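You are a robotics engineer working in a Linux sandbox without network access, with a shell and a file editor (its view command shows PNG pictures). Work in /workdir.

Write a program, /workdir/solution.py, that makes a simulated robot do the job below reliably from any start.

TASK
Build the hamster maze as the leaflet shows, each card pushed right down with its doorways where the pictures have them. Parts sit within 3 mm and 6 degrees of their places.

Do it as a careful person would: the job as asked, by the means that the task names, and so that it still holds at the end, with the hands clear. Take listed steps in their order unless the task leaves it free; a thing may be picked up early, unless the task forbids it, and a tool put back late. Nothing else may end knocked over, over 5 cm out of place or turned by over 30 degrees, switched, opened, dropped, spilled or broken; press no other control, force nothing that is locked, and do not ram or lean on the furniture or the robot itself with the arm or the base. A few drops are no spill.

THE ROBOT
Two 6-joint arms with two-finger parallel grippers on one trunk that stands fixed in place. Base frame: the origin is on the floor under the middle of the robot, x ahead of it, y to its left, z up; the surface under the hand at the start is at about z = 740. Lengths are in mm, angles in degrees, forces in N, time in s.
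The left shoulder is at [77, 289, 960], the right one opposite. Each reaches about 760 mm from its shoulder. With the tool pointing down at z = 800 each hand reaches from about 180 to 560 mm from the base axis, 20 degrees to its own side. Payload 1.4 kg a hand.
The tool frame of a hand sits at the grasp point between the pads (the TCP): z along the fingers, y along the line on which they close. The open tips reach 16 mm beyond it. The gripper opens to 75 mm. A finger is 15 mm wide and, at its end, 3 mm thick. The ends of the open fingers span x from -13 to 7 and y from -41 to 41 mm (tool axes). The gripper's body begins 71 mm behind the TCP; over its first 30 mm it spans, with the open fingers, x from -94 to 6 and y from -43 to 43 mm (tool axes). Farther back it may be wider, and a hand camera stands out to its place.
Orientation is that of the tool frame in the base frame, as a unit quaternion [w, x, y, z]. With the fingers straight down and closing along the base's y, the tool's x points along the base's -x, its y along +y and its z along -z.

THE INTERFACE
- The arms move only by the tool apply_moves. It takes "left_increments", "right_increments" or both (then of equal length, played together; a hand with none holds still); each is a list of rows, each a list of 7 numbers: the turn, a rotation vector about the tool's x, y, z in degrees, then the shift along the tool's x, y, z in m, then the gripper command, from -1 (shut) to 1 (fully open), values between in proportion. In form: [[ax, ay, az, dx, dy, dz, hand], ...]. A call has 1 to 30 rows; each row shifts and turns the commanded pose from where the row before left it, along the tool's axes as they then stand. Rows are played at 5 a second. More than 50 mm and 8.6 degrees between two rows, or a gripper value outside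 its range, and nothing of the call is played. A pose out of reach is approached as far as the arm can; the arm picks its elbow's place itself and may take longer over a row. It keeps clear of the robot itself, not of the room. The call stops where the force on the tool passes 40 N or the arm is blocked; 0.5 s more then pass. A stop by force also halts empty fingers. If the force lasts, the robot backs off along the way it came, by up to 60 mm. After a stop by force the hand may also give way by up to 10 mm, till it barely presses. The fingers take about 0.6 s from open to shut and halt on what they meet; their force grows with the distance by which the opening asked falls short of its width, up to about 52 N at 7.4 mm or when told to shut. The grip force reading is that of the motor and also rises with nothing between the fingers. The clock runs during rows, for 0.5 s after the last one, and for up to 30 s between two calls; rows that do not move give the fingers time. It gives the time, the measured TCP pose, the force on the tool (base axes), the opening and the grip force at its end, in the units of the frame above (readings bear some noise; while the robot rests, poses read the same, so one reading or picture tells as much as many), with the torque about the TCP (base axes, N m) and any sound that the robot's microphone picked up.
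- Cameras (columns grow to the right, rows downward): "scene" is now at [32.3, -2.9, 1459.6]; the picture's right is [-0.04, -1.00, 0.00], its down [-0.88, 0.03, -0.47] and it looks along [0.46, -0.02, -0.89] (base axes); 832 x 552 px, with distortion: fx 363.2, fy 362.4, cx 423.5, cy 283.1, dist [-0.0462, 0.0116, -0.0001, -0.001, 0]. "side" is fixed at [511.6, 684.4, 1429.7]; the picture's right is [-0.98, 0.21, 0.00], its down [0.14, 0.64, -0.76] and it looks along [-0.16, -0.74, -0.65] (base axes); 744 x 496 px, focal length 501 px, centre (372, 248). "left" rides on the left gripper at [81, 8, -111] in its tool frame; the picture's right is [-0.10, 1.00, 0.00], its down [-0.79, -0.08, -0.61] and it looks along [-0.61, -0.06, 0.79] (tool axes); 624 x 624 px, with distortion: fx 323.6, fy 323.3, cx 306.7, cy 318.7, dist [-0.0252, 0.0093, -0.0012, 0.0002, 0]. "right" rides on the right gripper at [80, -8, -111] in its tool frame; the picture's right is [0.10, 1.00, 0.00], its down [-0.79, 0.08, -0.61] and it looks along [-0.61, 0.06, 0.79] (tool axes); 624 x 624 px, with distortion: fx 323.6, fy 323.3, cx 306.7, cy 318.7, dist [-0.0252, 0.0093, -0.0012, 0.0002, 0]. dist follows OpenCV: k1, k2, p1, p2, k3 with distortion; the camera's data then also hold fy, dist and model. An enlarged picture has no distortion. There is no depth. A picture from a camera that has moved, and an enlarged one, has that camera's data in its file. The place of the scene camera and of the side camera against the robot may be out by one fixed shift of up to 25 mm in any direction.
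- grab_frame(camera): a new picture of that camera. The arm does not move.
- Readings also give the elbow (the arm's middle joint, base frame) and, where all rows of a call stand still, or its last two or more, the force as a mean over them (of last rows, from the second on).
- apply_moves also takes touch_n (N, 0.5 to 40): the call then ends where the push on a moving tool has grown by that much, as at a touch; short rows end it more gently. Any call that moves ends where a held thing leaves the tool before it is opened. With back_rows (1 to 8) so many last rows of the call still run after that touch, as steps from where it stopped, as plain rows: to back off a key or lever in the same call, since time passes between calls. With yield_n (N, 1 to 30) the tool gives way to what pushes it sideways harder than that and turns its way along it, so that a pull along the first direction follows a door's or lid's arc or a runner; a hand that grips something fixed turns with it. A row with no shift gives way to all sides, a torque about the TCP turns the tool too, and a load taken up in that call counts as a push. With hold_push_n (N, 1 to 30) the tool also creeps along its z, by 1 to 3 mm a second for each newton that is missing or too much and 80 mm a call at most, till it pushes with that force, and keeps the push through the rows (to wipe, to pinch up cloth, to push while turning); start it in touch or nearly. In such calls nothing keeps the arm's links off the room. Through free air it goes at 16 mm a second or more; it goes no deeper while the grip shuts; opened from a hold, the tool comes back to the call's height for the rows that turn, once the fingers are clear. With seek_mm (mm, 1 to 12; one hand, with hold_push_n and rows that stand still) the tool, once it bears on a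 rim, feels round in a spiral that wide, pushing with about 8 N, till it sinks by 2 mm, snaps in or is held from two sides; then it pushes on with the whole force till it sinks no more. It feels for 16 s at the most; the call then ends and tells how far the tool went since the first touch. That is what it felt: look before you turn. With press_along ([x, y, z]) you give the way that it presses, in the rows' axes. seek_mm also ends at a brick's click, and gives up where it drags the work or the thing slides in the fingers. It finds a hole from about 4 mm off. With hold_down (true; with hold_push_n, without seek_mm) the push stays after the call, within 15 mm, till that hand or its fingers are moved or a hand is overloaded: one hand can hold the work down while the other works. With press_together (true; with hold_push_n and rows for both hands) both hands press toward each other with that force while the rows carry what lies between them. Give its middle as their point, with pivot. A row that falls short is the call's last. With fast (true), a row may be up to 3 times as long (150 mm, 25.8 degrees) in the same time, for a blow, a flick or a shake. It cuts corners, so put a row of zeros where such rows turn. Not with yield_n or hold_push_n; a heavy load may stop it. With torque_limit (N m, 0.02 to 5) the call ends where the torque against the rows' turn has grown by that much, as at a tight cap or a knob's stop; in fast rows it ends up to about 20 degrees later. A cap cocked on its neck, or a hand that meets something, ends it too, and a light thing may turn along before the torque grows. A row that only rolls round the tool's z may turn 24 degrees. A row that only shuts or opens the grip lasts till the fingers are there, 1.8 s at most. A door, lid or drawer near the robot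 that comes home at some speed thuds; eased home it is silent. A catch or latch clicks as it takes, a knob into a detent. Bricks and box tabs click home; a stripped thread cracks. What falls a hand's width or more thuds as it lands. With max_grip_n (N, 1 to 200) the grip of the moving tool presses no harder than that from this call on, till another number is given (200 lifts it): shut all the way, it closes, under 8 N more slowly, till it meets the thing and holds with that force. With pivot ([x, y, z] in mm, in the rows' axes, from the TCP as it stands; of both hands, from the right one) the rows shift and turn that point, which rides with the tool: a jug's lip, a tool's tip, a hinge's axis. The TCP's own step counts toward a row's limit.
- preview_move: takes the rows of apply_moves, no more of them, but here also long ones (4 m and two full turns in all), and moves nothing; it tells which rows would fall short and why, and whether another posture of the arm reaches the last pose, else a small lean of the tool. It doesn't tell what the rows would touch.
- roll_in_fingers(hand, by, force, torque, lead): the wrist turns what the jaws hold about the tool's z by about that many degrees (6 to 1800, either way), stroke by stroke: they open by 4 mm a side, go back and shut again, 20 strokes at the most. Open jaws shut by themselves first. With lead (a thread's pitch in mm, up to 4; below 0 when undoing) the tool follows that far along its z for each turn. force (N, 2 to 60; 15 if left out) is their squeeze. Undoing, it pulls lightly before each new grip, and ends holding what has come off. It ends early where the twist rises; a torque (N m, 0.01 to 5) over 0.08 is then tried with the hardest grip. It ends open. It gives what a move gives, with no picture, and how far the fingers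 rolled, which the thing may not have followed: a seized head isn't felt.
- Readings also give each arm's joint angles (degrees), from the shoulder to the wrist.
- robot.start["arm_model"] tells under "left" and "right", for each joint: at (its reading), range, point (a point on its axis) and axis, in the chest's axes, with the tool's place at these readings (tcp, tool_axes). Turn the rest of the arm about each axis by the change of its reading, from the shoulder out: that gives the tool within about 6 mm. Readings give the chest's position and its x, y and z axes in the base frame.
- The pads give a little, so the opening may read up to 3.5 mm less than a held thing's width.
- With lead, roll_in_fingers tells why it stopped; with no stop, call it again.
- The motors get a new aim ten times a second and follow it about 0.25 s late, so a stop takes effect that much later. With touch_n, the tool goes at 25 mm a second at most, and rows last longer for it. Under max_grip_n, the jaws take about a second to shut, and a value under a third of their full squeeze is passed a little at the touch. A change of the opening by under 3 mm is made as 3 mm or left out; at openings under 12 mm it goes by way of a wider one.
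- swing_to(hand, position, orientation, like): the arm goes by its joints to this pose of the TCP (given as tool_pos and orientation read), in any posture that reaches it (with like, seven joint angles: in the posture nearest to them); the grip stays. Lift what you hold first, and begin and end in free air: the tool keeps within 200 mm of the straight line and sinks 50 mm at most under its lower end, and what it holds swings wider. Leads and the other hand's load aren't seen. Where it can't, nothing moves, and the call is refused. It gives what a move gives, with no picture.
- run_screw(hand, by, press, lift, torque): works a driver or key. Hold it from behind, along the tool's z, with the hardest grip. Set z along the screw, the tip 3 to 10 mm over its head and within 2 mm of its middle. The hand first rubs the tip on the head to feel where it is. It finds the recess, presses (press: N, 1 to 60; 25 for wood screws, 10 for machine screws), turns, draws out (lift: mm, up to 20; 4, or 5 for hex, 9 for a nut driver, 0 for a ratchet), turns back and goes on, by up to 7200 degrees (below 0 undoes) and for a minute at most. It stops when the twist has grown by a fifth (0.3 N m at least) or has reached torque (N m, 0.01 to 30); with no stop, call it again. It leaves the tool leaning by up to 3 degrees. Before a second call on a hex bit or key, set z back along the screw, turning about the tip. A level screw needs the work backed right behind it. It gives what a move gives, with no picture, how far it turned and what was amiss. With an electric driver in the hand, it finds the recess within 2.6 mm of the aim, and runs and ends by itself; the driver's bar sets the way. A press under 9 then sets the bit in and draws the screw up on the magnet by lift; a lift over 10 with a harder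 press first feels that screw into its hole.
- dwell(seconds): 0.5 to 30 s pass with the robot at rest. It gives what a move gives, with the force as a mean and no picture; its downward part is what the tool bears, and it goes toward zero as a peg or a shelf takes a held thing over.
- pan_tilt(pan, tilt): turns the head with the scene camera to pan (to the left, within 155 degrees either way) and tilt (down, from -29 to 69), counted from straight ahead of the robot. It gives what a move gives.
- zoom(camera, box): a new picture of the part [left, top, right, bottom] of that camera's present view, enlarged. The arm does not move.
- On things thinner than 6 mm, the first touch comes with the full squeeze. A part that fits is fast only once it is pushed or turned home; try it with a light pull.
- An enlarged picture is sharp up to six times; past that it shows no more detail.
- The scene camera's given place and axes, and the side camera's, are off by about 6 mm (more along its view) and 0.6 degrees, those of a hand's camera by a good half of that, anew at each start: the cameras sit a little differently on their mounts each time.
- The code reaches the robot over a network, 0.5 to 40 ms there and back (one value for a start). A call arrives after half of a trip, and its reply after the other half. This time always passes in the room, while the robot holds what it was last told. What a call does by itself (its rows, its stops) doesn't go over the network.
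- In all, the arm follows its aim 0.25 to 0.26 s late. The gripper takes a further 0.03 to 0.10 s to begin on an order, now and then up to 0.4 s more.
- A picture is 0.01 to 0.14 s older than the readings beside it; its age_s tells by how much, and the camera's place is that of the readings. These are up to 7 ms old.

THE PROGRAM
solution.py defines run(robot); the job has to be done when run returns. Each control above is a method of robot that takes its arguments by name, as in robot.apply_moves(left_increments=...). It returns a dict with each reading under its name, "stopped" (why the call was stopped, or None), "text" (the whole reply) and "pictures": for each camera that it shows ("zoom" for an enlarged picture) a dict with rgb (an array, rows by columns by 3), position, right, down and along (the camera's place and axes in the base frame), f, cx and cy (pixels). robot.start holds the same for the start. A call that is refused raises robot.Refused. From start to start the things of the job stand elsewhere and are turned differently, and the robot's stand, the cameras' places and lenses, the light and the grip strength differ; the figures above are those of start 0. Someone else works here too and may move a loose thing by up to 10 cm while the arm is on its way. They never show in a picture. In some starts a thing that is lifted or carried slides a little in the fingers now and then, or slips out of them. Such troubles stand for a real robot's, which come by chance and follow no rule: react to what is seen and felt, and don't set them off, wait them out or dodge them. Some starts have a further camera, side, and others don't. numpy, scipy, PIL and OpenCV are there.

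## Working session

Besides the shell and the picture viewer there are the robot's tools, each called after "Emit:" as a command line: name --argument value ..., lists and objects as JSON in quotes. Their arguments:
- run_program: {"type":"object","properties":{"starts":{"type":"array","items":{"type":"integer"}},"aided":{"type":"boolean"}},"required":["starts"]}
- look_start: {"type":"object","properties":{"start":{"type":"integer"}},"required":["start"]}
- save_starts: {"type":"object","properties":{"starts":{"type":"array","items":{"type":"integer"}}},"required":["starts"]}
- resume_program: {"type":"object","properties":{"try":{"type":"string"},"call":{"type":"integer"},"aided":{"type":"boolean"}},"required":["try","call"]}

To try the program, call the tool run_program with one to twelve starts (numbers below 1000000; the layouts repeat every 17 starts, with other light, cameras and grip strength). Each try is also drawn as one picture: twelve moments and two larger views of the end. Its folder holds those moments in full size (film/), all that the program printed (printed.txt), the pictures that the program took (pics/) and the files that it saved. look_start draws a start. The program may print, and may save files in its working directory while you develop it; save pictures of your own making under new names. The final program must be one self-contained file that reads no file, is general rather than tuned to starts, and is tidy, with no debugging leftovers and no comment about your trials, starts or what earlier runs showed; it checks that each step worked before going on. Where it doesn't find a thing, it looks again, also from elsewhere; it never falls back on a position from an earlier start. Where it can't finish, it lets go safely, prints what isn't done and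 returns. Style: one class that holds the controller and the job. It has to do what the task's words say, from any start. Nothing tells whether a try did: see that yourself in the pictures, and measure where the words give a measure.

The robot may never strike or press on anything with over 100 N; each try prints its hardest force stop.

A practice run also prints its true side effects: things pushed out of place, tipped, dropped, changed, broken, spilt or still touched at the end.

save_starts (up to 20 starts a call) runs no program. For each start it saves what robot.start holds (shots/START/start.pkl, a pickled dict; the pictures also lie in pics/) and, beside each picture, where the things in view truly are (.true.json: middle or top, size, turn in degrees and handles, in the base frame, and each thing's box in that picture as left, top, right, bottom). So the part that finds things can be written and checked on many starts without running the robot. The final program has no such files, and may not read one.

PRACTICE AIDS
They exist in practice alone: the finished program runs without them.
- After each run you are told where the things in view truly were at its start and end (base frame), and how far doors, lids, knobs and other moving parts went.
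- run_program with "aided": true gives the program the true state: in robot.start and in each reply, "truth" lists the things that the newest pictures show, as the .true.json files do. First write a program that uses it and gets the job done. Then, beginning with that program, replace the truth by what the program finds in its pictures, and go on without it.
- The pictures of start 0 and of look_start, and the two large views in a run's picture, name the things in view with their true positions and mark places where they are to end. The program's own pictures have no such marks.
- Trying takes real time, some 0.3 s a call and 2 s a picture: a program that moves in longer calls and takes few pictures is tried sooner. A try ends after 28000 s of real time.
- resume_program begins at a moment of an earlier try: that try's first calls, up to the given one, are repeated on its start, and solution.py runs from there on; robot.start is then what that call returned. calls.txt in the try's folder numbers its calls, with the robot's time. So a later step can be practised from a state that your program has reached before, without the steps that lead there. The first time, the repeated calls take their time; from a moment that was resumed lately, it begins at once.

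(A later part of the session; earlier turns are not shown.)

```bash
cd /workdir; cat src/c_vision.py src/d_arm.py
```

```text
# ---------------------------------------------------------------- pictures


def make_view(picture):
    """A picture with its lens; camera is the camera's pose, and screen what stands in its way."""
    left, _, right = np.linalg.svd(np.transpose([picture["right"], picture["down"], picture["along"]]))
    rgb = np.asarray(picture["rgb"], np.float32)
    camera = pose(picture["position"], left @ right)
    return Bag(rgb=rgb, smooth=cv2.GaussianBlur(rgb, (0, 0), 0.7), camera=camera, given=camera,
               focal=np.array([picture["f"], picture.get("fy", picture["f"])]), screen=shape(), maps={},
               centre=np.array([picture["cx"], picture["cy"]]) - 0.5, lens=np.array(picture.get("dist", [0] * 5), float))


def pixels(view, local):
    """Pixels of points given in the camera's axes."""
    depth = np.maximum(local[..., 2], 1e-3)
    x, y = np.clip(local[..., 0] / depth, -2, 2), np.clip(local[..., 1] / depth, -2, 2)
    k1, k2, p1, p2, k3 = view.lens
    r = x * x + y * y
    gain = 1 + r * (k1 + r * (k2 + r * k3))
    bent = [x * gain + 2 * p1 * x * y + p2 * (r + 2 * x * x), y * gain + p1 * (r + 2 * y * y) + 2 * p2 * x * y]
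    return np.stack(bent, -1) * view.focal + view.centre


def project(view, points):
    return pixels(view, apply(inv(view.camera), points))


def rays(view, spots):
    matrix = np.array([[view.focal[0], 0, view.centre[0]], [0, view.focal[1], view.centre[1]], [0, 0, 1]])
    flat = cv2.undistortPoints(np.reshape(spots, (-1, 1, 2)).astype(float), matrix, view.lens)[:, 0]
    return unit(np.c_[flat, np.ones(len(flat))] @ view.camera[:3, :3].T)


def on_level(view, spots, z):
    """Where the rays through pixels meet a level plane."""
    eye, along = view.camera[:3, 3], rays(view, spots)
    return eye + along * ((z - eye[2]) / np.minimum(along[:, 2], -1e-3))[:, None]


def within(view, spots, margin=4):
    return ((spots > margin) & (spots < np.array(view.rgb.shape[1::-1]) - 1 - margin)).all(-1)


def sample(image, spots):
    """Values of an image between its pixels."""
    flat = spots.reshape(-1, 2).astype(np.float32)
    padded = np.resize(flat, (len(flat) // 1024 + 1, 1024, 2))
    values = cv2.remap(image, padded, None, cv2.INTER_LINEAR, borderMode=cv2.BORDER_REPLICATE)
    return values.reshape(-1, *image.shape[2:])[:len(flat)].reshape(spots.shape[:-1] + image.shape[2:])


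def in_sight(view, body, frame, limit=1500):
    """Edge samples of a shape at a pose that the view shows: points and runs in the shape's frame."""
    eye = apply(inv(frame), view.camera[:3, 3])
    sight = unit(body.points - eye)
    across = np.cross(body.runs, sight)
    points = body.points + unit(across) * body.radii[:, None]
    chosen = np.nonzero(within(view, project(view, apply(frame, points))) & (np.linalg.norm(across, axis=1) > 0.2))[0]
    chosen = chosen[~hidden(view.camera[:3, 3], apply(frame, points[chosen]), view.screen, 0)]
    chosen = chosen[~hidden(eye, points[chosen], body)]
    if len(chosen) > limit:
        chosen = chosen[np.linspace(0, len(chosen) - 1, limit).astype(int)]
    return points[chosen], body.runs[chosen]


def traces(view, frame, points, runs):
    """Pixels of edge samples, and the normals of their edges in the picture."""
    spots = project(view, apply(frame, points))
    along = unit(project(view, apply(frame, points + runs * 0.5)) - spots)
    return spots, along[:, ::-1] * [1, -1]


def find_steps(view, spots, normals, reach):
    """Offsets along the normals to the likeliest step in colour, and how clear each is (0 to 1)."""
    offsets = np.arange(-np.ceil(reach) - 2, np.ceil(reach) + 2.1, 0.5 if reach < 5 else 1)
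    step = offsets[1] - offsets[0]
    grid = (spots[:, None, None] + normals[:, None, None] * offsets[:, None, None]
            + (normals[:, ::-1] * [1, -1])[:, None, None] * np.arange(-2, 3)[:, None])
    profile = sample(view.smooth, grid).mean(2)
    span = round(1 / step)
    change = profile[:, 2 * span:] - profile[:, :-2 * span]
    level = (profile[:, 2 * span:] + profile[:, :-2 * span]).mean(2) / 2
    strength = np.linalg.norm(change, axis=2) / np.sqrt(level + 15)
    offsets = offsets[span + 1:-span - 1]
    before, here, after = strength[:, :-2], strength[:, 1:-1], strength[:, 2:]
    peaks = (here > before) & (here >= after) & (np.abs(offsets) <= reach)
    clear = peaks * np.clip((here - 0.5) / 2.5, 0, 1)
    best = np.argmax(clear * here**0.3 * np.exp(-(offsets / reach)**2), 1)
    rows = np.arange(len(spots))
    before, here, after = before[rows, best], here[rows, best], after[rows, best]
    fine = np.clip((before - after) / (2 * (before + after - 2 * here) - 1e-9), -0.5, 0.5)
    return offsets[best] + fine * step, clear[rows, best]


def fit_edges(views, body, start, spread, reaches, pivot=(0, 0, 0), limit=1500):
    """Fit a shape's pose to the edges in pictures.

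    spread is the doubt about the starting pose (three shifts, three turns about the pivot, in the shape's
    axes), and reaches are the search widths in pixels, round by round. Gives the pose, the share and
    number of edge samples that were found in place, and the doubt that is left.
    """
    anchor, step = start @ pose(pivot), np.zeros(6)
    prior = np.diag(1 / np.square(spread))
    frame, seen, last = start, [], np.full(6, np.inf)
    for reach in reaches:
        if np.abs(step - last).max() > 1:
            seen, last = [in_sight(view, body, frame, limit) for view in views], step.copy()
        slopes, misses, weights = [np.zeros((0, 6))], [np.zeros(0)], [np.zeros(0)]
        trials = [anchor @ nudge(step + 0.01 * axis) @ inv(pose(pivot)) for axis in np.eye(6)]
        for view, (points, runs) in zip(views, seen):
            if len(points):
                spots, normals = traces(view, frame, points, runs)
                offsets, clear = find_steps(view, spots, normals, reach)
                moves = np.array([project(view, apply(trial, points)) - spots for trial in trials])
                slopes.append(np.einsum("knj,nj->nk", moves, normals) / 0.01)
                misses.append(offsets)
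                weights.append(clear)
        slopes, misses, weights = np.vstack(slopes), np.concatenate(misses), np.concatenate(weights)
        change, scale = np.zeros(6), max(0.5, reach / 4)
        for width in (3 * scale, 2 * scale, scale, scale):
            trust = weights / (1 + ((misses - slopes @ change) / width)**2)**2 / (2 * scale)**2
            normal = slopes.T @ (slopes * trust[:, None]) + prior
            change = np.linalg.solve(normal, slopes.T @ (trust * misses) - prior @ step)
        step = step + change
        frame = anchor @ nudge(step) @ inv(pose(pivot))
    found = np.minimum(1, 2 * weights) * (np.abs(misses - slopes @ change) < reaches[-1] / 2)
    return Bag(pose=frame, share=found.sum() / max(1, len(found)), count=found.sum(), step=step,
               doubt=np.sqrt(np.diag(np.linalg.inv(normal))))


def edge_maps(view, width):
    """For six directions of the normal, how near each pixel lies to such an edge (1 on it)."""
    if width in view.maps:
        return view.maps[width]
    dx, dy = (cv2.Sobel(view.smooth, cv2.CV_32F, *order) / 4 for order in ((1, 0), (0, 1)))
    xx, xy, yy = (cv2.blur((a * b).sum(2), (5, 5)) for a, b in ((dx, dx), (dx, dy), (dy, dy)))
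    direction = np.arctan2(2 * xy, xx - yy) / 2
    strong = np.hypot(2 * xy, xx - yy) / (view.smooth.mean(2) + 15) > 4
    maps = []
    for k in range(6):
        aligned = np.cos(2 * (direction - k * np.pi / 6)) > 0.6
        distance = cv2.distanceTransform((~(strong & aligned)).astype(np.uint8), cv2.DIST_L2, 3)
        maps.append(np.exp(-(np.minimum(distance, 50) / width)**2))
    view.maps[width] = np.array(maps)
    return view.maps[width]


def edge_scores(view, body, start, trials, width):
    """How well a shape's edges meet the picture's at each of many poses near a start (0 to 1)."""
    points, runs = in_sight(view, body, start, 350)
    if len(points) < 10:
        return np.zeros(len(trials))
    normals = traces(view, start, points, runs)[1]
    bins = np.round(np.arctan2(normals[:, 1], normals[:, 0]) / (np.pi / 6)).astype(int) % 6
    spots = pixels(view, carried(inv(view.camera) @ np.asarray(trials), points))
    inside = within(view, spots, 0)
    column, row = np.moveaxis(np.where(inside[..., None], np.round(spots), 0).astype(int), -1, 0)
    return np.where(inside, edge_maps(view, width)[bins, row, column], 0.3).mean(1)


def board_green(rgb):
    red, green, blue = np.moveaxis(rgb + 4, -1, 0)
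    return (green > 1.04 * red) & (green > 0.98 * blue) & (blue > 0.55 * green) & (green < 2 * red) & (green > 25)


def plan_view(view, mask, z, low, high, cell):
    """A mask as it falls on a level plane, between two corners; rows run along x and columns along y."""
    x, y = np.meshgrid(*(np.arange(a, b, cell) for a, b in zip(low, high)), indexing="ij")
    spots = project(view, np.stack([x, y, np.full(x.shape, z)], -1))
    return np.where(within(view, spots), sample(mask.astype(np.float32), spots), 0).astype(np.float32)


def board_poses(view, z):
    """Likely poses of the board in a picture, from its green around the maze."""
    cell, low = 6, (-100, -900)
    green = plan_view(view, board_green(view.smooth), z, low, (1100, 900), cell)
    x, y = np.meshgrid(np.arange(-330, 331, cell), np.arange(-480, 481, cell), indexing="ij")
    found = []
    for angle in range(-24, 25, 2):
        u, v = np.abs(np.moveaxis(apply(spin(2, -angle), np.stack([x, y, 0 * x], -1)), -1, 0)[:2])
        pattern = np.where((u < 150) & (v < 390), 1, -1.0 * ((u < 190) & (v < 430))) - 2 * ((u < 110) & (v < 120))
        _, score, _, (column, row) = cv2.minMaxLoc(cv2.matchTemplate(green, pattern.astype(np.float32), cv2.TM_CCORR))
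        found.append((-score, angle, low[0] + 330 + row * cell, low[1] + 480 + column * cell))
    return [shift(x, y, z) @ spin(2, angle) for _, angle, x, y in sorted(found)[:3]]


def search(view, body, start, trials, spread, width, pivot=(0, 0, 0), enough=0.75, count=4):
    """Fit a shape from the best few trial poses that differ; gives the best fit."""
    fits, tried = [], []
    for trial in np.asarray(trials)[np.argsort(-edge_scores(view, body, start, trials, width))]:
        if all(np.abs(gap(trial, other) / spread).max() > 0.5 for other in tried):
            tried.append(trial)
            fits.append(fit_edges([view], body, trial, spread, [2.5 * width, 1.5 * width, 5, 3, 2, 2], pivot, 800))
            if len(fits) == count or fits[-1].share > enough:
                break
    return max(fits, key=lambda fit: fit.share)


def fit_kit(view, kit, pivot, doubt):
    """The kit's pose in a hand's picture, given the doubt about the hand; a weak fit is tried again from round about."""
    spread = np.repeat([2 + 2 * doubt[:3].max(), 0.6 + 2 * doubt[3:].max()], 3)
    fits = [fit_edges([view], kit, np.eye(4), spread, [10, 6, 4, 3, 2, 2], pivot)]
    if fits[0].share < 0.78:
        span = np.clip(3 * doubt[3:].max(), 2.5, 8)
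        eye, turns = view.camera, np.linspace(-span, span, 13)
        trials = [eye @ nudge(np.array([0, 0, 0, *angles])) @ inv(eye) for angles in itertools.product(turns, turns, turns[::2])]
        fits.append(search(view, kit, np.eye(4), trials, np.maximum(spread, [8, 8, 8, 2, 2, 2]), 5, pivot, 0.78, 5))
    for step in np.vstack([np.eye(3), -np.eye(3)]) * 4:
        best = max(fits, key=lambda fit: fit.share)
        if best.share < 0.78:
            fits.append(fit_edges([view], kit, pose(step) @ best.pose, spread + 2, [6, 5, 4, 3, 2, 2], pivot))
    return max(fits, key=lambda fit: fit.share)


def scale_at(view, point):
    """Pixels to the mm at a point."""
    return view.focal[0] / max(40, apply(inv(view.camera), point)[2])


def reaches_at(scale, widest):
    """Search widths in pixels, round by round, from so many mm down."""
    return np.maximum(2, scale * np.geomspace(widest, 0.6, 6))


def wary(view, start, found, middle):
    """A found pose, less its shift from the start along a flat line of sight, which a picture tells poorly."""
    sight = unit(apply(start, middle) - view.camera[:3, 3])
    flat = unit(sight * [1, 1, 0])
    along = flat @ (apply(found, middle) - apply(start, middle))
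    return pose(-flat * along * np.interp(-sight[2], [0.25, 0.6], [1, 0])) @ found


def cup_purple(view):
    red, green, blue = np.moveaxis(view.smooth + 4, -1, 0)
    return ((red > 1.2 * green) & (blue > 1.15 * green) & (blue > 0.62 * red) & (red > 24)).astype(np.float32)


def hurdle_paint(view):
    """The hurdles' orange (2) and their white (1), which is bluer than what lies round it."""
    red, green, blue = np.moveaxis(view.smooth + 4, -1, 0)
    span = min(151, int(30 * scale_at(view, on_level(view, np.array(red.shape[::-1]) / 2, 0)[0])) | 1)
    around = cv2.morphologyEx(blue, cv2.MORPH_OPEN, np.ones((span, span), np.uint8))
    white = (blue > 1.25 * around) & (blue > 0.66 * red) & (red > 0.95 * green) & (blue > 60) & (green > 0.8 * blue)
    return np.maximum(white, 2 * ((red > 1.85 * green) & (green > 1.2 * blue) & (red > 50))).astype(np.float32)


def paint_map(view, part):
    if part.paint not in view.maps:
        view.maps[part.paint] = part.paint(view)
    return view.maps[part.paint]


def sightings(view, part, painted, low, high, count):
    """Points between two corners where the view shows the most of a part's paint that no known thing accounts for."""
    cell, level, eye = 2, 9, view.camera[:3, 3]
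    plan = cv2.morphologyEx(plan_view(view, paint_map(view, part), level, low, high, cell), cv2.MORPH_OPEN, np.ones((2, 2), np.uint8))
    cells = np.argwhere(plan > 0)
    points = np.c_[cells * cell + low, np.full(len(cells), level)]
    on_board, on_table = (eye + (points - eye) * (z - eye[2]) / (level - eye[2]) for z in (0, TABLE))
    on_label = (np.abs(on_board[:, :2] - [-136, 310]) < [13, 64]).all(1)
    plan[tuple(cells[on_label].T)] *= np.where(plan[tuple(cells[on_label].T)] > 1.2, 1, 0.15)
    plan[tuple(cells[hidden(eye, points, view.screen, 2) | hidden(eye, on_table, painted, 3)].T)] = 0
    density, found = cv2.GaussianBlur(plan, (0, 0), 9 / cell), []
    while len(found) < count and density.max() > 0.1:
        row, column = np.unravel_index(density.argmax(), density.shape)
        found.append(np.array([low[0] + row * cell, low[1] + column * cell, level]))
        cv2.circle(density, (int(column), int(row)), 26 // cell, 0, -1)
    return found


def paint_cover(view, part, points):
    """Share of some points that show a part's paint."""
    spots = project(view, points)
    return np.where(within(view, spots, 0), np.minimum(1, sample(paint_map(view, part), spots)), 0.3).mean(-1)


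def can_rest(part, frames, relief, give):
    """At which of some poses a part would stay: not sunk into anything, and borne all round its middle."""
    points = carried(frames, part.skin)
    result = headroom(relief, points, -3).min(1) > -give
    touching = headroom(relief, points[result], 3) < give
    around = np.array([spin(2, angle)[:3, 0] for angle in range(0, 360, 45)]).T
    spans = (points[result] - carried(frames[result], part.middle[None])) @ around
    result[result] = np.where(touching[..., None], spans, -9).max(1).min(1) > -1
    return result


def locate(view, part, point, relief):
    """The poses that a loose part seen about a point may have, best first, from all the ways in which it can rest."""
    spot, scale, trials = project(view, point), scale_at(view, point), []
    grid = np.array([shift(x, y) for x in range(-14, 15, 2) for y in range(-14, 15, 2)])
    for rest, level in itertools.product(part.rests, (TABLE, 0, FLOOR)):
        start = pose(on_level(view, spot, level - apply(rest, part.skin)[:, 2].min())[0]) @ rest
        borne = part.skin[apply(rest, part.skin)[:, 2].argmin()] if leaning(rest) else part.middle
        below = carried(grid @ start, borne[None])[:, 0] * [1, 1, 0] + [0, 0, level]
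        frames = (grid @ start)[(headroom(relief, below, 3) < 1) & (headroom(relief, below, -3) > -1)]
        frames = frames[can_rest(part, frames, relief, 2)] if len(frames) else frames
        if len(frames):
            scores = edge_scores(view, part.shape, start, frames, round(1 + 1.2 * scale))
            scores += 0.5 * paint_cover(view, part, carried(frames, part.core))
            trials.append((scores.max() - 0.1 * leaning(rest), frames[scores.argmax()]))
    trials = distinct(part, [Bag(score=score, pose=frame) for score, frame in trials], 9, 12)
    fits = [refine(view, part, trial.pose, 3) for trial in trials]
    fits += [] if part.pose is None else [refine(view, part, part.pose, 3)]
    flip = pose(part.middle) @ spin(0, 180) @ pose(-part.middle)
    fits += [refine(view, part, fit.pose @ flip, 2) for fit in distinct(part, fits, 6, 2)]
    fits = [polish(view, part, fit) for fit in distinct(part, fits, 6, 5)]
    for fit in fits:
        fit.score -= 0.2 * (not can_rest(part, fit.pose[None], relief, 2.5)[0]) + part.rarely_upturned * (fit.pose[2, 2] < -0.9)
    return distinct(part, fits, 6, 4)


def distinct(part, fits, apart, count):
    """The best few of some fits whose poses are so many mm apart."""
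    kept = []
    for fit in sorted(fits, key=lambda fit: -fit.score):
        if len(kept) < count and all(unlike(part, fit.pose, other.pose) > apart for other in kept):
            kept.append(fit)
    return kept


def leaning(frame):
    """Whether a pose has none of its axes upright."""
    return np.abs(frame[2, :3]).max() < np.cos(np.radians(6))


def unlike(part, frame, other):
    """The most by which a part's points differ between two poses, in mm."""
    return np.linalg.norm(carried(frame @ part.twins, part.skin) - apply(other, part.skin), axis=-1).max(1).min()


def refine(view, part, start, doubt):
    """Fit a loose part near a pose; one that lies flat stays so. The score also counts its paint."""
    middle = pose(apply(start, part.middle))
    body, scale = moved(inv(middle) @ start, part.shape), scale_at(view, middle[:3, 3])
    spread = np.array([1, 1, 1, 3, 3, 3] if leaning(start) else [1, 1, 0.1, 0.05, 0.05, 3]) * doubt
    fit = fit_edges([view], body, middle, spread, reaches_at(scale, 1.2 * doubt))
    core = apply(fit.pose @ inv(middle) @ start, part.core)
    core = core[~hidden(view.camera[:3, 3], core, view.screen)]
    fit.pose = middle @ nudge(fit.step * (1 if leaning(start) else [1, 1, 0, 0, 0, 1])) @ inv(middle) @ start
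    fit.cover = paint_cover(view, part, core) if len(core) else 0
    fit.score = fit.share * fit.count / (fit.count + 12) + 0.3 * fit.cover - 0.1 * leaning(fit.pose)
    return fit


def polish(view, part, fit):
    """Try a weak fit again from all round, as it may have caught on the wrong edges."""
    starts = [shift(*spin(2, angle)[:2, 0] * 2.5) @ fit.pose for angle in range(0, 360, 60) if fit.share < 0.75]
    return max([fit] + [refine(view, part, start, 1.5) for start in starts], key=lambda fit: fit.score)

# ---------------------------------------------------------------- what the readings miss
# An arm's errors: its mount (6), joint offsets (6), sag (6), play (6) and a local rest at the tool (6).

STIFFNESS = np.array([1.0, 1.0, 1.0, 0.12, 0.12, 0.12])
FRICTION = np.array([0.4, 1.5, 1.2, 1.6, 1.15, 0.75])
SCATTER = np.array([0.05, 0.3, 0.22, 0.15, 0.15, 0.12])
PLAY = np.array([0.2, 0.05, 0.02, 0.08, 0.17, 0.07])
SAG = np.array([0, 0.05, 0.02, 0.5, 0.3, 0])
BLOCKED = 9.0
ROUGHLY = np.array([2.5, 2, 5, 2, 2, 2])
POISED, PARKED = np.array([-8.0, -12, 112, 68, 90, -8]), np.array([0.0, -10, 80, 45, 90, 0])
LOCAL_DOUBT = np.array([0.6, 0.6, 0.6, 0.17, 0.17, 0.17])
ERROR_DOUBT = np.r_[[9] * 3, [1.2] * 3, [2.5] * 6, SAG * 0.6, PLAY * 0.5, LOCAL_DOUBT]


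def new_arm(hand):
    return Bag(hand=hand, base=np.eye(4), errors=np.r_[np.zeros(12), SAG, np.zeros(12)],
               covariance=np.diag(ERROR_DOUBT**2), friction=np.array([-FRICTION, FRICTION]), slack=np.zeros(6),
               joints=None, aim=None, width=75.0, grip=1.0, mount=None, seen_at=np.zeros(6), held=None, hold=None)


def weight_torques(hand, joints):
    """Torque of the arm's own weight on each joint, in N m."""
    angles = np.radians(np.moveaxis(joints, -1, 0))
    fore, pitch = angles[1] + angles[2], angles[1] + angles[2] + angles[3]
    wrist = (1.05 + 0.52 * np.sin(angles[4])) * np.sin(pitch)
    elbow = 4.95 * np.sin(fore) - 1.44 * np.cos(fore) + wrist
    sway = -0.52 * np.cos(angles[4]) * np.cos(pitch)
    return np.stack([0 * fore, 8.5 * np.sin(angles[1]) + elbow, elbow, wrist, sway, 0 * fore], -1)


def joint_errors(arm, joints, errors):
    return errors[6:12] + errors[12:18] * weight_torques(arm.hand, joints) + errors[18:24] * arm.slack


def arm_mount(arm, errors):
    shoulder = shift(60, 300 * SIDES[arm.hand], 960)
    return arm.base @ shoulder @ nudge(errors[:6]) @ inv(shoulder)


def tool_at(arm, joints=None, errors=None):
    """True pose of the tool in the kit's frame, by default as the arm stands."""
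    joints, errors = arm.joints if joints is None else joints, arm.errors if errors is None else errors
    return arm_mount(arm, errors) @ forward(arm.hand, joints + joint_errors(arm, joints, errors)) @ nudge(errors[24:])


def joints_for(arm, tools):
    """Joint readings that bring the tool to true poses, and the leeway there (mm; a degree counts as 2)."""
    true, reach = inverse(arm.hand, inv(arm_mount(arm, arm.errors)) @ tools @ inv(nudge(arm.errors[24:])))
    joints = true - joint_errors(arm, true - joint_errors(arm, true, arm.errors), arm.errors)
    limits = np.minimum(np.minimum(joints, true) - JOINT_LOW, JOINT_HIGH - np.maximum(joints, true)).min(-1)
    return joints, np.minimum(np.minimum(reach, spare_reach(joints[..., 2])), 2 * limits)


def slopes_of(function, values):
    """How a pose changes, in its own axes, with each of the values that it is made from."""
    here = function(values)
    return np.transpose([gap(here, function(values + 0.01 * axis)) / 0.01 for axis in np.eye(len(values))])


def foresee(arm):
    """Let the local rest fade with the way gone since the last look; gives slopes and doubt of the tool's pose."""
    kept = 0.9 * np.exp(-size(arm.joints - arm.seen_at) / 15)
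    fade = np.r_[np.ones(24), [kept] * 6]
    arm.errors, arm.seen_at = arm.errors * fade, arm.joints
    arm.covariance = arm.covariance * np.outer(fade, fade) + np.diag((1 - fade**2) * ERROR_DOUBT**2)
    slopes = slopes_of(lambda errors: tool_at(arm, errors=errors), arm.errors)
    return slopes @ arm.covariance @ slopes.T


def learn(arm, tool, doubt):
    """Kalman step of an arm's errors toward a tool pose that a picture has shown."""
    errors = arm.errors
    for _ in range(2):
        slopes = slopes_of(lambda values: tool_at(arm, errors=values), errors)
        miss = gap(tool_at(arm, errors=errors), tool) + slopes @ (errors - arm.errors)
        gain = arm.covariance @ slopes.T @ np.linalg.inv(slopes @ arm.covariance @ slopes.T + np.diag(doubt**2))
        errors = arm.errors + gain @ miss
    arm.errors, arm.covariance = errors, arm.covariance - gain @ slopes @ arm.covariance
```

```bash
cd /workdir; cat src/e_parts.py src/f_class.py
```

```text
# ---------------------------------------------------------------- the parts, in the leaflet's order
# A part has its pose, its goal, the turns that leave it looking the same (twins), its feet, the height over
# its goal at which it meets its seat (rim), and the miss along its x and y that the seat takes (slack).
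# A loose part also has the ways in which it can rest, and those in which it may be set down on the way (stands).

FINGERTIP = np.array([1.0, 0, 16])
MOVE_COST = 6.0
PATIENCE = 14
SIGHT_LINE = np.linspace((4, 0, 0), (81, 0, -111), 40)
STOPS = [(0, 0, FLOOR), (-42, 10, FLOOR), (30, 25, FLOOR), (-70, 330, 0), (0, 335, 0), (-110, -200, 0), (-110, -300, 0)]


def grasp_at(frame, lean, reach, width, cost):
    """A grasp: the tool's pose in the part's frame, closing along a frame's y with the tips so far past its origin."""
    return Bag(tool=frame @ spin(1, lean) @ DOWN @ shift(z=reach) @ pose(-FINGERTIP), width=width, cost=cost)


def top_grasps(height, places, depths):
    return [grasp_at(spin(2, yaw) @ shift(x, 0, height - depth), lean, 0, 4, abs(x) / 30 + (max(depths) - depth) / 6)
            for yaw in (0, 180) for x in places for depth in depths for lean in range(-50, 56, 5)]


def ring_grasps(frame, reaches, width, cost):
    """Whole rings of 36 grasps round a frame's y."""
    return [grasp_at(frame, lean, reach, width, cost + (max(reaches) - reach) / 4)
            for reach in reaches for lean in range(0, 360, 10)]


def new_part(name, body, start, goal, half, rim, slack, grasps, **more):
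    feet = np.array([(x * half[0], y * half[1], 0) for x in (-1, 1) for y in (-1, 1)])
    if start is not None:
        palms = carried(np.array([grasp.tool for grasp in grasps]), palm_points())
        grasps = [grasp for grasp, palm in zip(grasps, palms) if distances(palm, body).min() > 5]
    usual = dict(twins=np.eye(4)[None], skews=[(0, 0, 0)], squeeze=200, skin=body.points[::2], entry=np.zeros(3),
                 middle=corners_of(body).mean((0, 1)))
    return Bag(name=name, shape=body, pose=start, goal=goal, feet=feet, rim=rim, slack=np.array(slack), grasps=grasps,
               rise=max(45, rim + 20), home=start, loose=start is None, known=start is not None, done=False,
               patience=PATIENCE,
               **{**usual, **more})


def loose_part(name, body, goal, half, slack, grasps, middle, rests, stands, twin_step, **more):
    return new_part(name, body, None, goal, half, 3.55, slack, grasps, middle=np.array(middle, float),
                    rests=[rest @ inv(pose(middle)) for rest in rests], stands=stands,
                    twins=np.array([spin(2, angle) for angle in range(0, 360, twin_step)]), **more)


def cup():
    def rings(profile, count):
        return np.array([start for radius, z in profile for start, _ in circle(0, 0, radius, z, count)])
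    grasps = [grasp for z in (11, 15) for grasp in ring_grasps(shift(z=z), (0, 4, 8), 30.5, 0)]
    rests = [np.eye(4), spin(0, 180)] + [spin(2, yaw) @ spin(0, roll) for roll in (88, 45, 135) for yaw in range(0, 360, 15)]
    return loose_part("purple cup", cup_shape(), shift(*RING, FLOOR), (0, 0), (2.5, 2.5), grasps, (0, 0, 11), rests, rests[:26], 15,
                      skin=rings([(13.6, 0), (14.8, 1.5), (15, 8), (15.25, 14.5), (15.5, 21), (14.2, 22)], 16),
                      core=rings(itertools.product((6, 12), (4, 11, 19)), 8), paint=cup_purple, rarely_upturned=0.12, span=190, squeeze=9,
                      skews=list(itertools.product((0, -6, 6, -12, 12), (0, -12, 12), (0,))))


def hurdle(name, y):
    grasps = [grasp for x in (0, -8, 8, -16, 16) for grasp in ring_grasps(shift(x, 0, 9), (-2, 1, 4), 12, x * x / 120)]
    grasps += ring_grasps(shift(z=9) @ spin(2, 90), (-2, 1, 4), 44, 0.5)
    grasps += [grasp for x in (0, -16, 16) for roll in (90, -90)
               for grasp in ring_grasps(shift(x, 0, 9) @ spin(0, roll), (0, 3), 18, 0.5 + x * x / 120)]
    rests = [spin(2, yaw) @ spin(1, pitch) @ spin(0, roll)
             for pitch, rolls in ((0, (0, 45, 90, 135, 180)), (22, (0, 90, -90, 180)), (45, (0, 90, -90, 180)), (90, (0,)))
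             for roll in rolls for yaw in range(0, 180 if pitch == roll % 180 == 0 else 360, 12)]
    stands = [spin(2, yaw) @ spin(0, roll) for roll in (0, 90, -90, 180) for yaw in range(0, 180, 15)]
    lengths = np.linspace(-22, 22, 9)
    skin = [(x, s * y, z) for x in lengths for s in (1, -1) for y, z in ((5, 0), (6, 1.5), (6, 8.5), (6, 15.5), (4, 18))]
    core = itertools.product(lengths * 0.86, (-3.5, 3.5), (3, 9, 15))
    return loose_part(name, hurdle_shape(), shift(0, y, FLOOR) @ spin(2, 90), (22, 5), (0.8, 1.7), grasps, (0, 0, 9), rests, stands,
                      180, skin=np.array(skin), core=np.array(list(core)), paint=hurdle_paint, rarely_upturned=0, span=95, squeeze=20,
                      skews=list(itertools.product(range(-18, 19, 6), range(-24, 25, 8), (0, -4, 4))))


def flag(start, goal):
    body, hands = flag_shape(), [hand_shape(8), hand_shape(28)]
    pennant = body.points[body.points[:, 0] > 7]
    sweep = np.vstack([pennant - [0, 0, rise] for rise in (0, 15, 30, 45)])
    grasps = [grasp_at(spin(2, yaw) @ shift(z=z), lean, 1, 8, abs(z - 75) / 40)
              for yaw in range(0, 360, 10) for z in (62, 70, 78, 86) for lean in range(-65, 41, 5)]
    grasps = [grasp for grasp in grasps if distances(apply(inv(grasp.tool), pennant), hands[0]).min() > 0.7
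              and distances(apply(inv(grasp.tool), sweep), hands[1]).min() > 3]
    return new_part("flag", body, start, goal, (0, 0), 27.5, (1.5, 1.5), grasps)


def kit_parts():
    across, parts = spin(2, -90), [cup(), hurdle("right hurdle", -93), hurdle("left hurdle", 93)]
    for name, y, x, doors in (("blue", 190, -31, (-93, 31, 93)), ("yellow", 252, 31, (-93, -31, 93))):
        parts.append(new_part(name + " card", card_shape(121, 56, doors, top_slits=(-62, 0, 62)), shift(15, y),
                              shift(x, 0, FLOOR) @ across, (121, 2), 56, (1, 2), top_grasps(56, range(-60, 61, 15), (16, 22))))
    for name, y, seat, doors in (("pink", -232, 62, (-62, 62)), ("white", -284, 0, (0, 62)), ("orange", -180, -62, (-62,))):
        parts.append(new_part(name + " card", card_shape(90, 56, doors, low_slits=(-31, 31)), shift(35, y),
                              shift(0, seat, FLOOR), (90, 2), 56, (1, 2), top_grasps(56, range(-56, 57, 7), (12, 16, 20))))
    for name, x, side in (("green", 75, -1), ("red", 0, 1)):
        parts.append(new_part(name + " gate", card_shape(24, 76), shift(x, -345) @ across,
                              shift(side * 98.5, -side * 93, FLOOR) @ across, (24, 2), 56, (1.5, 2),
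                              top_grasps(76, range(-12, 13, 6), (12, 16)), entry=np.array([2.0 * side, 0, 0]),
                              skews=[(0, 0, 0), (-5, 0, 0), (5, 0, 0)]))
    return parts + [flag(shift(100, 345) @ across, shift(*SOCKET, FLOOR) @ across)]


def hand_points(width):
    return np.vstack([finger_points(width), palm_points()])


def skewed(skew):
    """A tool's turn about its x and z at the fingertips, and its shift along x."""
    return pose(FINGERTIP) @ spin(0, skew[0]) @ spin(2, skew[1]) @ shift(skew[2]) @ pose(-FINGERTIP)


def least_gape(skew):
    """By how much the fingers must open beyond a part's width to get round it."""
    return 5 + abs(skew[0]) / 5.5 + abs(skew[1]) / 3.3


def grasp_costs(arm, relief, frames, grasps, gape, rise, skew=(0, 0, 0)):
    """Cost of each grasp on a part at each pose, with the fingers so much wider and room to rise; inf if it fails."""
    tools = np.asarray(frames)[..., None, :, :] @ (np.array([grasp.tool for grasp in grasps]) @ skewed(skew))
    widths = np.broadcast_to([grasp.width for grasp in grasps], tools.shape[:-2])
    costs = np.full(widths.shape, np.inf)
    live = (tools[..., 2, 2] < -0.3) & (np.abs(tools[..., 2, 1]) < 0.36)
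    leeway = np.minimum(joints_for(arm, tools[live])[1], joints_for(arm, shift(z=rise) @ tools[live])[1])
    costs[live] = np.where(leeway > 7, 40 / np.maximum(leeway, 7) + 5 * (1 + tools[live][:, 2, 2]), np.inf)
    live = np.isfinite(costs)
    costs[live] += 2.5 * (headroom(relief, carried(tools[live], SIGHT_LINE), 1).min(-1) < 0)
    costs[live] += 6 * np.maximum(0, 0.5 - tools[live][:, 2, :3] @ unit(SIGHT_LINE[-1]))
    for width in np.unique(widths):
        places, skin = np.argwhere(np.isfinite(costs) & (widths == width)), hand_points(width + gape)
        for k in range(0, len(places), 2000):
            chosen = places[k:k + 2000]
            points = carried(tools[tuple(chosen.T)], skin)
            for wide, high, cost in ((8, 2.5, 0.5), (5, 2, 1.2), (3, 1.5, 3), (2, 1.2, 5), (1, 1, 8), (0, 0.5, 12), (-1, 0, np.inf)):
                close = headroom(relief, points, wide).min(-1) < high
                chosen, points = chosen[close], points[close]
                costs[tuple(chosen.T)] += cost
    return costs + abs(skew[0]) * (0.1 + widths / 90) + abs(skew[1]) / 5 + abs(skew[2]) / 3


def standing(part, rotation, spot):
    """Pose of a part that is turned so and stands on a spot."""
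    return pose(spot - apply(rotation, part.middle) * [1, 1, 0] - [0, 0, apply(rotation, part.skin)[:, 2].min()]) @ rotation


def least(values):
    return np.unravel_index(values.argmin(), values.shape)


def seat_costs(arm, part, relief, grasps):
    return 1.3 * grasp_costs(arm, relief, part.goal @ part.twins, grasps, 2, part.rise - 8)


def stopovers(arms, part, relief):
    """Poses in which a loose part can be set down, the cost from each to its goal, and that of each arm's grasps."""
    stops = np.array([standing(part, rotation, spot) for spot in STOPS for rotation in part.stands])
    stops = stops[headroom(relief, carried(stops, part.skin), 14).min(1) > -0.5]
    there = np.array([grasp_costs(arm, relief, stops[:, None] @ part.twins, part.grasps, 9, 25).min(1) for arm in arms])
    rings = there.reshape(*there.shape[:2], -1, 36)
    tipped = np.min([np.roll(rings, k, -1) + k * k for k in range(-2, 3)], 0).reshape(there.shape)
    onward = direct = np.array([seat_costs(arm, part, relief, part.grasps).min(0) for arm in arms])
    for _ in range(4):
        costs = (there + [grasp.cost for grasp in part.grasps] + onward[:, None]).min((0, 2)) + MOVE_COST
        onward = np.minimum(direct, (tipped + costs[:, None]).min(1))
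    return stops, costs, onward


def best_pick(arms, part, relief):
    """The arm and grasp that begin the cheapest chain of moves to a part's goal."""
    picks = np.array([[grasp_costs(arm, relief, part.pose @ part.twins, part.grasps, least_gape(skew), 25, skew)
                       for skew in part.skews] for arm in arms])
    first = picks.min((1, 2)) + [grasp.cost for grasp in part.grasps]
    onward = np.array([seat_costs(arm, part, relief, part.grasps).min(0) for arm in arms])
    if part.loose and (first + onward).min() > first.min() + MOVE_COST + 2:
        onward = stopovers(arms, part, relief)[2]
    a, g = least(first + onward)
    skew, twin = least(picks[a, ..., g])
    return Bag(cost=first[a, g] + onward[a, g], arm=arms[a], grasp=part.grasps[g], twin=part.twins[twin], skew=part.skews[skew])


def best_place(arms, arm, relief, seat):
    """Where to put the part in a hand, as it is held: at its goal, or else at a stop, tipped a little if need be."""
    part, grasp = arm.held, Bag(tool=inv(arm.hold), width=arm.width + 1)
    costs = seat_costs(arm, part, relief, [grasp])[:, 0] + (0 if seat else np.inf)
    places = [Bag(cost=costs.min(), pose=part.goal @ part.twins[costs.argmin()], rest=None)]
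    if part.loose and costs.min() > MOVE_COST + 4:
        stops, onward, _ = stopovers(arms, part, relief)
        frames, middle = stops[:, None] @ part.twins, pose(apply(arm.hold, part.middle))
        for angle in range(-20, 21, 10):
            tipped = grasp.tool @ middle @ spin(1, angle) @ inv(middle)
            costs = grasp_costs(arm, relief, frames, [Bag(tool=tipped, width=grasp.width)], 9, 25)[..., 0] + onward[:, None]
            rest = frames[least(costs)]
            frame = rest @ tipped @ arm.hold
            lift = apply(rest, part.skin)[:, 2].min() - apply(frame, part.skin)[:, 2].min()
            places.append(Bag(cost=costs.min() + angle**2 / 100, pose=shift(z=lift) @ frame, rest=rest))
    return min(places, key=lambda place: place.cost)


def widest_gape(relief, tool, width, least_one):
    """The widest opening beyond a width at which the fingers keep clear of all, up to 22 mm."""
    def room(gape, wide):
        return headroom(relief, apply(tool, hand_points(width + gape)), wide).min()

    return max([least_one] + [gape for gape in (6, 9, 12, 16, 22) if room(gape, 3) >= min(0.5, room(0, 0))])

# ---------------------------------------------------------------- the job


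class MazeBuilder:
    """Moves the arms, looks through the cameras and builds the maze part by part."""

    class Setback(Exception):
        """A step that did not work."""

    def __init__(self, robot):
        self.robot = robot
        self.arms = [new_arm(hand) for hand in SIDES]
        self.parts = kit_parts()
        self.maze, self.board, self.room = maze_shape(), board_shape(), shape()
        self.head_error, self.ruled_out = np.eye(4), []
        for arm in self.arms:
            arm.joints = arm.aim = inverse(arm.hand, reading_pose(robot.start, arm.hand))[0]
            arm.width = robot.start[arm.hand + "_gripper_width"]

    # ------------------------------------------------------------ moving

    def note(self, arm, reply, path=()):
        """Take in the readings after a path; the joints trail their motors by the gears' play."""
        motors = inverse(arm.hand, reading_pose(reply, arm.hand))[0]
        for joints in [*(motors + step - path[-1] for step in path), motors]:
            arm.joints = np.clip(arm.joints, joints - PLAY, joints + PLAY)
        arm.slack, arm.width = (arm.joints - motors) / PLAY, reply[arm.hand + "_gripper_width"]

    def send(self, arm, aims, **options):
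        """Play joint aims as rows; tells whether all of them were played."""
        rows, last = [], forward(arm.hand, arm.aim)
        for aim in aims:
            aim = np.clip(aim, np.maximum(JOINT_LOW + 1, [-180, -180, 29, -180, -180, -180]), JOINT_HIGH - 1)
            whole = gap(last, forward(arm.hand, aim))
            count = int(max(size(whole[:3]) / 42, size(whole[3:]) / 7.5)) + 1
            for joints in np.linspace(arm.aim, aim, count + 1)[1:]:
                step, last = gap(last, forward(arm.hand, joints)), forward(arm.hand, joints)
                rows.append([*step[3:], *step[:3] / 1000, arm.grip])
            arm.aim = aim
        for k in range(0, len(rows), 30):
            reply = self.robot.apply_moves(**{arm.hand + "_increments": np.array(rows[k:k + 30]).tolist()}, **options)
            if reply["stopped"] or "as far as the arm can" in reply["text"]:
                self.log("SHORT", arm.hand, reply["stopped"], [l for l in reply["text"].split("\n") if " as far" in l])  #D
                return self.catch_up(arm, reply), False
        return reply, True

    def catch_up(self, arm, reply):
        """After a call that ended early, set the arm's aim to where it stands."""
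        arm.aim = inverse(arm.hand, reading_pose(reply, arm.hand))[0]
        try:
            return self.robot.swing_to(hand=arm.hand, position=reply[arm.hand + "_tool_pos"],
                                       orientation=reply[arm.hand + "_orientation"])
        except self.robot.Refused:
            return reply

    def play(self, arm, path, free=True, insist=False, lead=0.0):
        """Follow a path of joint angles, with each aim leading by its joint's friction.

        In free air the friction is learnt anew; to insist is to keep a lead that has not yet moved its joint.
        """
        start = last = arm.joints
        lag = arm.aim - start if insist else np.clip(arm.aim - start, *arm.friction)
        low, high, aims = np.minimum(arm.friction[0], lag), np.maximum(arm.friction[1], lag), []
        for joints in path:
            lag, last = np.clip(lag + 8 * (joints - last), low, high), joints
            aims.append(joints + lag + lead)
        reply, whole = self.send(arm, aims)
        self.note(arm, reply, path)
        self.trace(arm, path, start, free, reply)  #D
        if arm.held and arm.width < arm.held_width - 2:
            raise self.Setback("the " + arm.held.name + " has slipped out of the fingers")
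        whole = whole and not (free and tool_at(arm)[2, 3] > tool_at(arm, path[-1])[2, 3] + BLOCKED)
        if free and whole:
            run = path[-1] - [start, *path][-min(3, len(path)) - 1]
            for row, sign in enumerate((-1, 1)):
                went = (sign * run > 0.3) & (sign * (arm.joints - start) > 0.25)
                found = sign * np.clip(sign * (arm.aim - arm.joints), 0.2 * FRICTION, 2.5 * FRICTION)
                arm.friction[row] += 0.6 * went * (found - arm.friction[row])
        return whole

    def set_grip(self, arm, width, **options):
        arm.grip = float(np.clip(width / 37.5 - 1, -1, 1))
        self.note(arm, self.send(arm, [arm.aim] * 3, **options)[0])

    def stroke(self, arm, target, step=5.0, **options):
        """Go straight up or down to a tool pose, along the upright line through it."""
        above = tool_at(arm)[2, 3] - target[2, 3]
        heights = np.linspace(above, 0, int(abs(above) / step) + 2)[1:]
        return self.play(arm, joints_for(arm, np.array([shift(z=z) @ target for z in heights]))[0], **options)

    def descend(self, arm, target, allowed, step=5.0):
        """Come over a tool pose as exactly as is allowed, and go down to it through free air."""
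        over = shift(z=tool_at(arm)[2, 3] - target[2, 3]) @ target
        if joints_for(arm, over)[1] > 5:
            self.settle(arm, over, pose(FINGERTIP), allowed)
        if not self.stroke(arm, target, step):
            raise self.Setback("the " + arm.hand + " hand has met something on its way down")

    def things(self, without=None):
        """All that stands on and about the board, other than the maze."""
        return joined([self.room] + [moved(part.pose, part.shape) for part in self.parts
                                     if part.pose is not None and part is not without])

    def scenery(self, without=None):
        return solid(joined([self.maze, self.board, self.things(without)]))

    def hand_skin(self, arm):
        """Points on a hand and on what it holds, in the tool's frame."""
        return np.vstack([hand_points(arm.width)] + ([apply(arm.hold, arm.held.skin)] if arm.held else []))

    def lifted(self, arm, joints, rise):
        """Joint angles that hold the tool higher, drawn toward the shoulder as far as the reach demands."""
        tool = tool_at(arm, joints)
        inward = unit((arm_mount(arm, arm.errors) @ [60, 300 * SIDES[arm.hand], 0, 1] - tool[:, 3])[:2])
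        options, leeway = joints_for(arm, np.array([shift(*inward * k, rise) @ tool for k in range(0, 121, 10)]))
        return options[np.argmax(leeway > 8)] if rise and leeway.max() > 8 else joints - [0, rise / 7, 0, 0, 0, 0]

    def route(self, arm, goal):
        """A path to joint angles that keeps the hand and its load over everything, or the best there is."""
        relief = relief_of(self.scenery(arm.held))
        skin = self.hand_skin(arm)
        routes = []
        for first, second in sorted(itertools.product((0, 30, 70, 120), repeat=2), key=sum):
            stops = [arm.joints, self.lifted(arm, arm.joints, first), self.lifted(arm, goal, second), goal]
            path = [joints for a, b in chain(stops) if size(b - a) > 0.01
                    for joints in np.linspace(a, b, int(size((b - a) * [8, 8, 7, 5, 5, 4]) / 10) + 2)[1:]]
            points = carried(np.array([tool_at(arm, joints) for joints in [arm.joints, *path, goal]]), skin)
            away = np.minimum(*(np.linalg.norm(points - end, axis=-1) for end in (points[0], points[-1])))
            room = np.select([away < 25, away < 50], [headroom(relief, points, wide) for wide in (0, 5)],
                             headroom(relief, points, 12))
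            shortfall = max(0, (np.minimum(14, away / 4) - room)[away > 8].max(initial=0))
            routes.append((shortfall, len(routes), path or [goal]))
            if not shortfall:
                break
        shortfall, _, path = min(routes)
        self.log("route", len(routes), round(shortfall, 1), len(path))  #D
        if shortfall > 10:
            raise self.Setback("there is no free way for the " + arm.hand + " hand")
        return path

    def travel(self, arm, goal):
        for _ in range(3):
            path = self.route(arm, goal)
            if self.play(arm, path[1:-3:2] + path[-3:]):
                return
        raise self.Setback("the " + arm.hand + " arm is blocked")

    def park(self, arm):
        if size(arm.joints - PARKED) > 6:
            self.travel(arm, PARKED)

    def approach(self, arm, target, rise):
        """Go to a safe height over a tool pose, with the other arm out of the way."""
        self.park(self.arms[arm is self.arms[0]])
        room = headroom(relief_of(self.scenery(arm.held)), apply(target, self.hand_skin(arm)), 15).min()
        self.travel(arm, self.lifted(arm, joints_for(arm, target)[0], np.clip(15 - room, rise, 95)))

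    def settle(self, arm, target, point, allowed, rounds=5):
        """Bring a point of the tool to where a tool pose has it, by the few joints that pay their scatter.

        allowed is the miss that counts as one: shifts and turns in the axes of the point's frame.
        """
        for _ in range(rounds):
            slopes = slopes_of(lambda joints: tool_at(arm, joints) @ point, arm.joints) / allowed[:, None]
            miss = gap(tool_at(arm) @ point, target @ point) / allowed
            choices = []
            for used in map(np.array, itertools.product((False, True), repeat=6)):
                step = used * np.linalg.solve((slopes * used).T @ (slopes * used) + 0.01 * np.eye(6), (slopes * used).T @ miss)
                choices.append((size(miss - slopes @ step)**2 + 0.7 * size(slopes * SCATTER * used)**2, tuple(step)))
            cost, step = min(choices)
            if cost > size(miss)**2 - 0.5 or not self.play(arm, [arm.joints + step], insist=True):
                return
```

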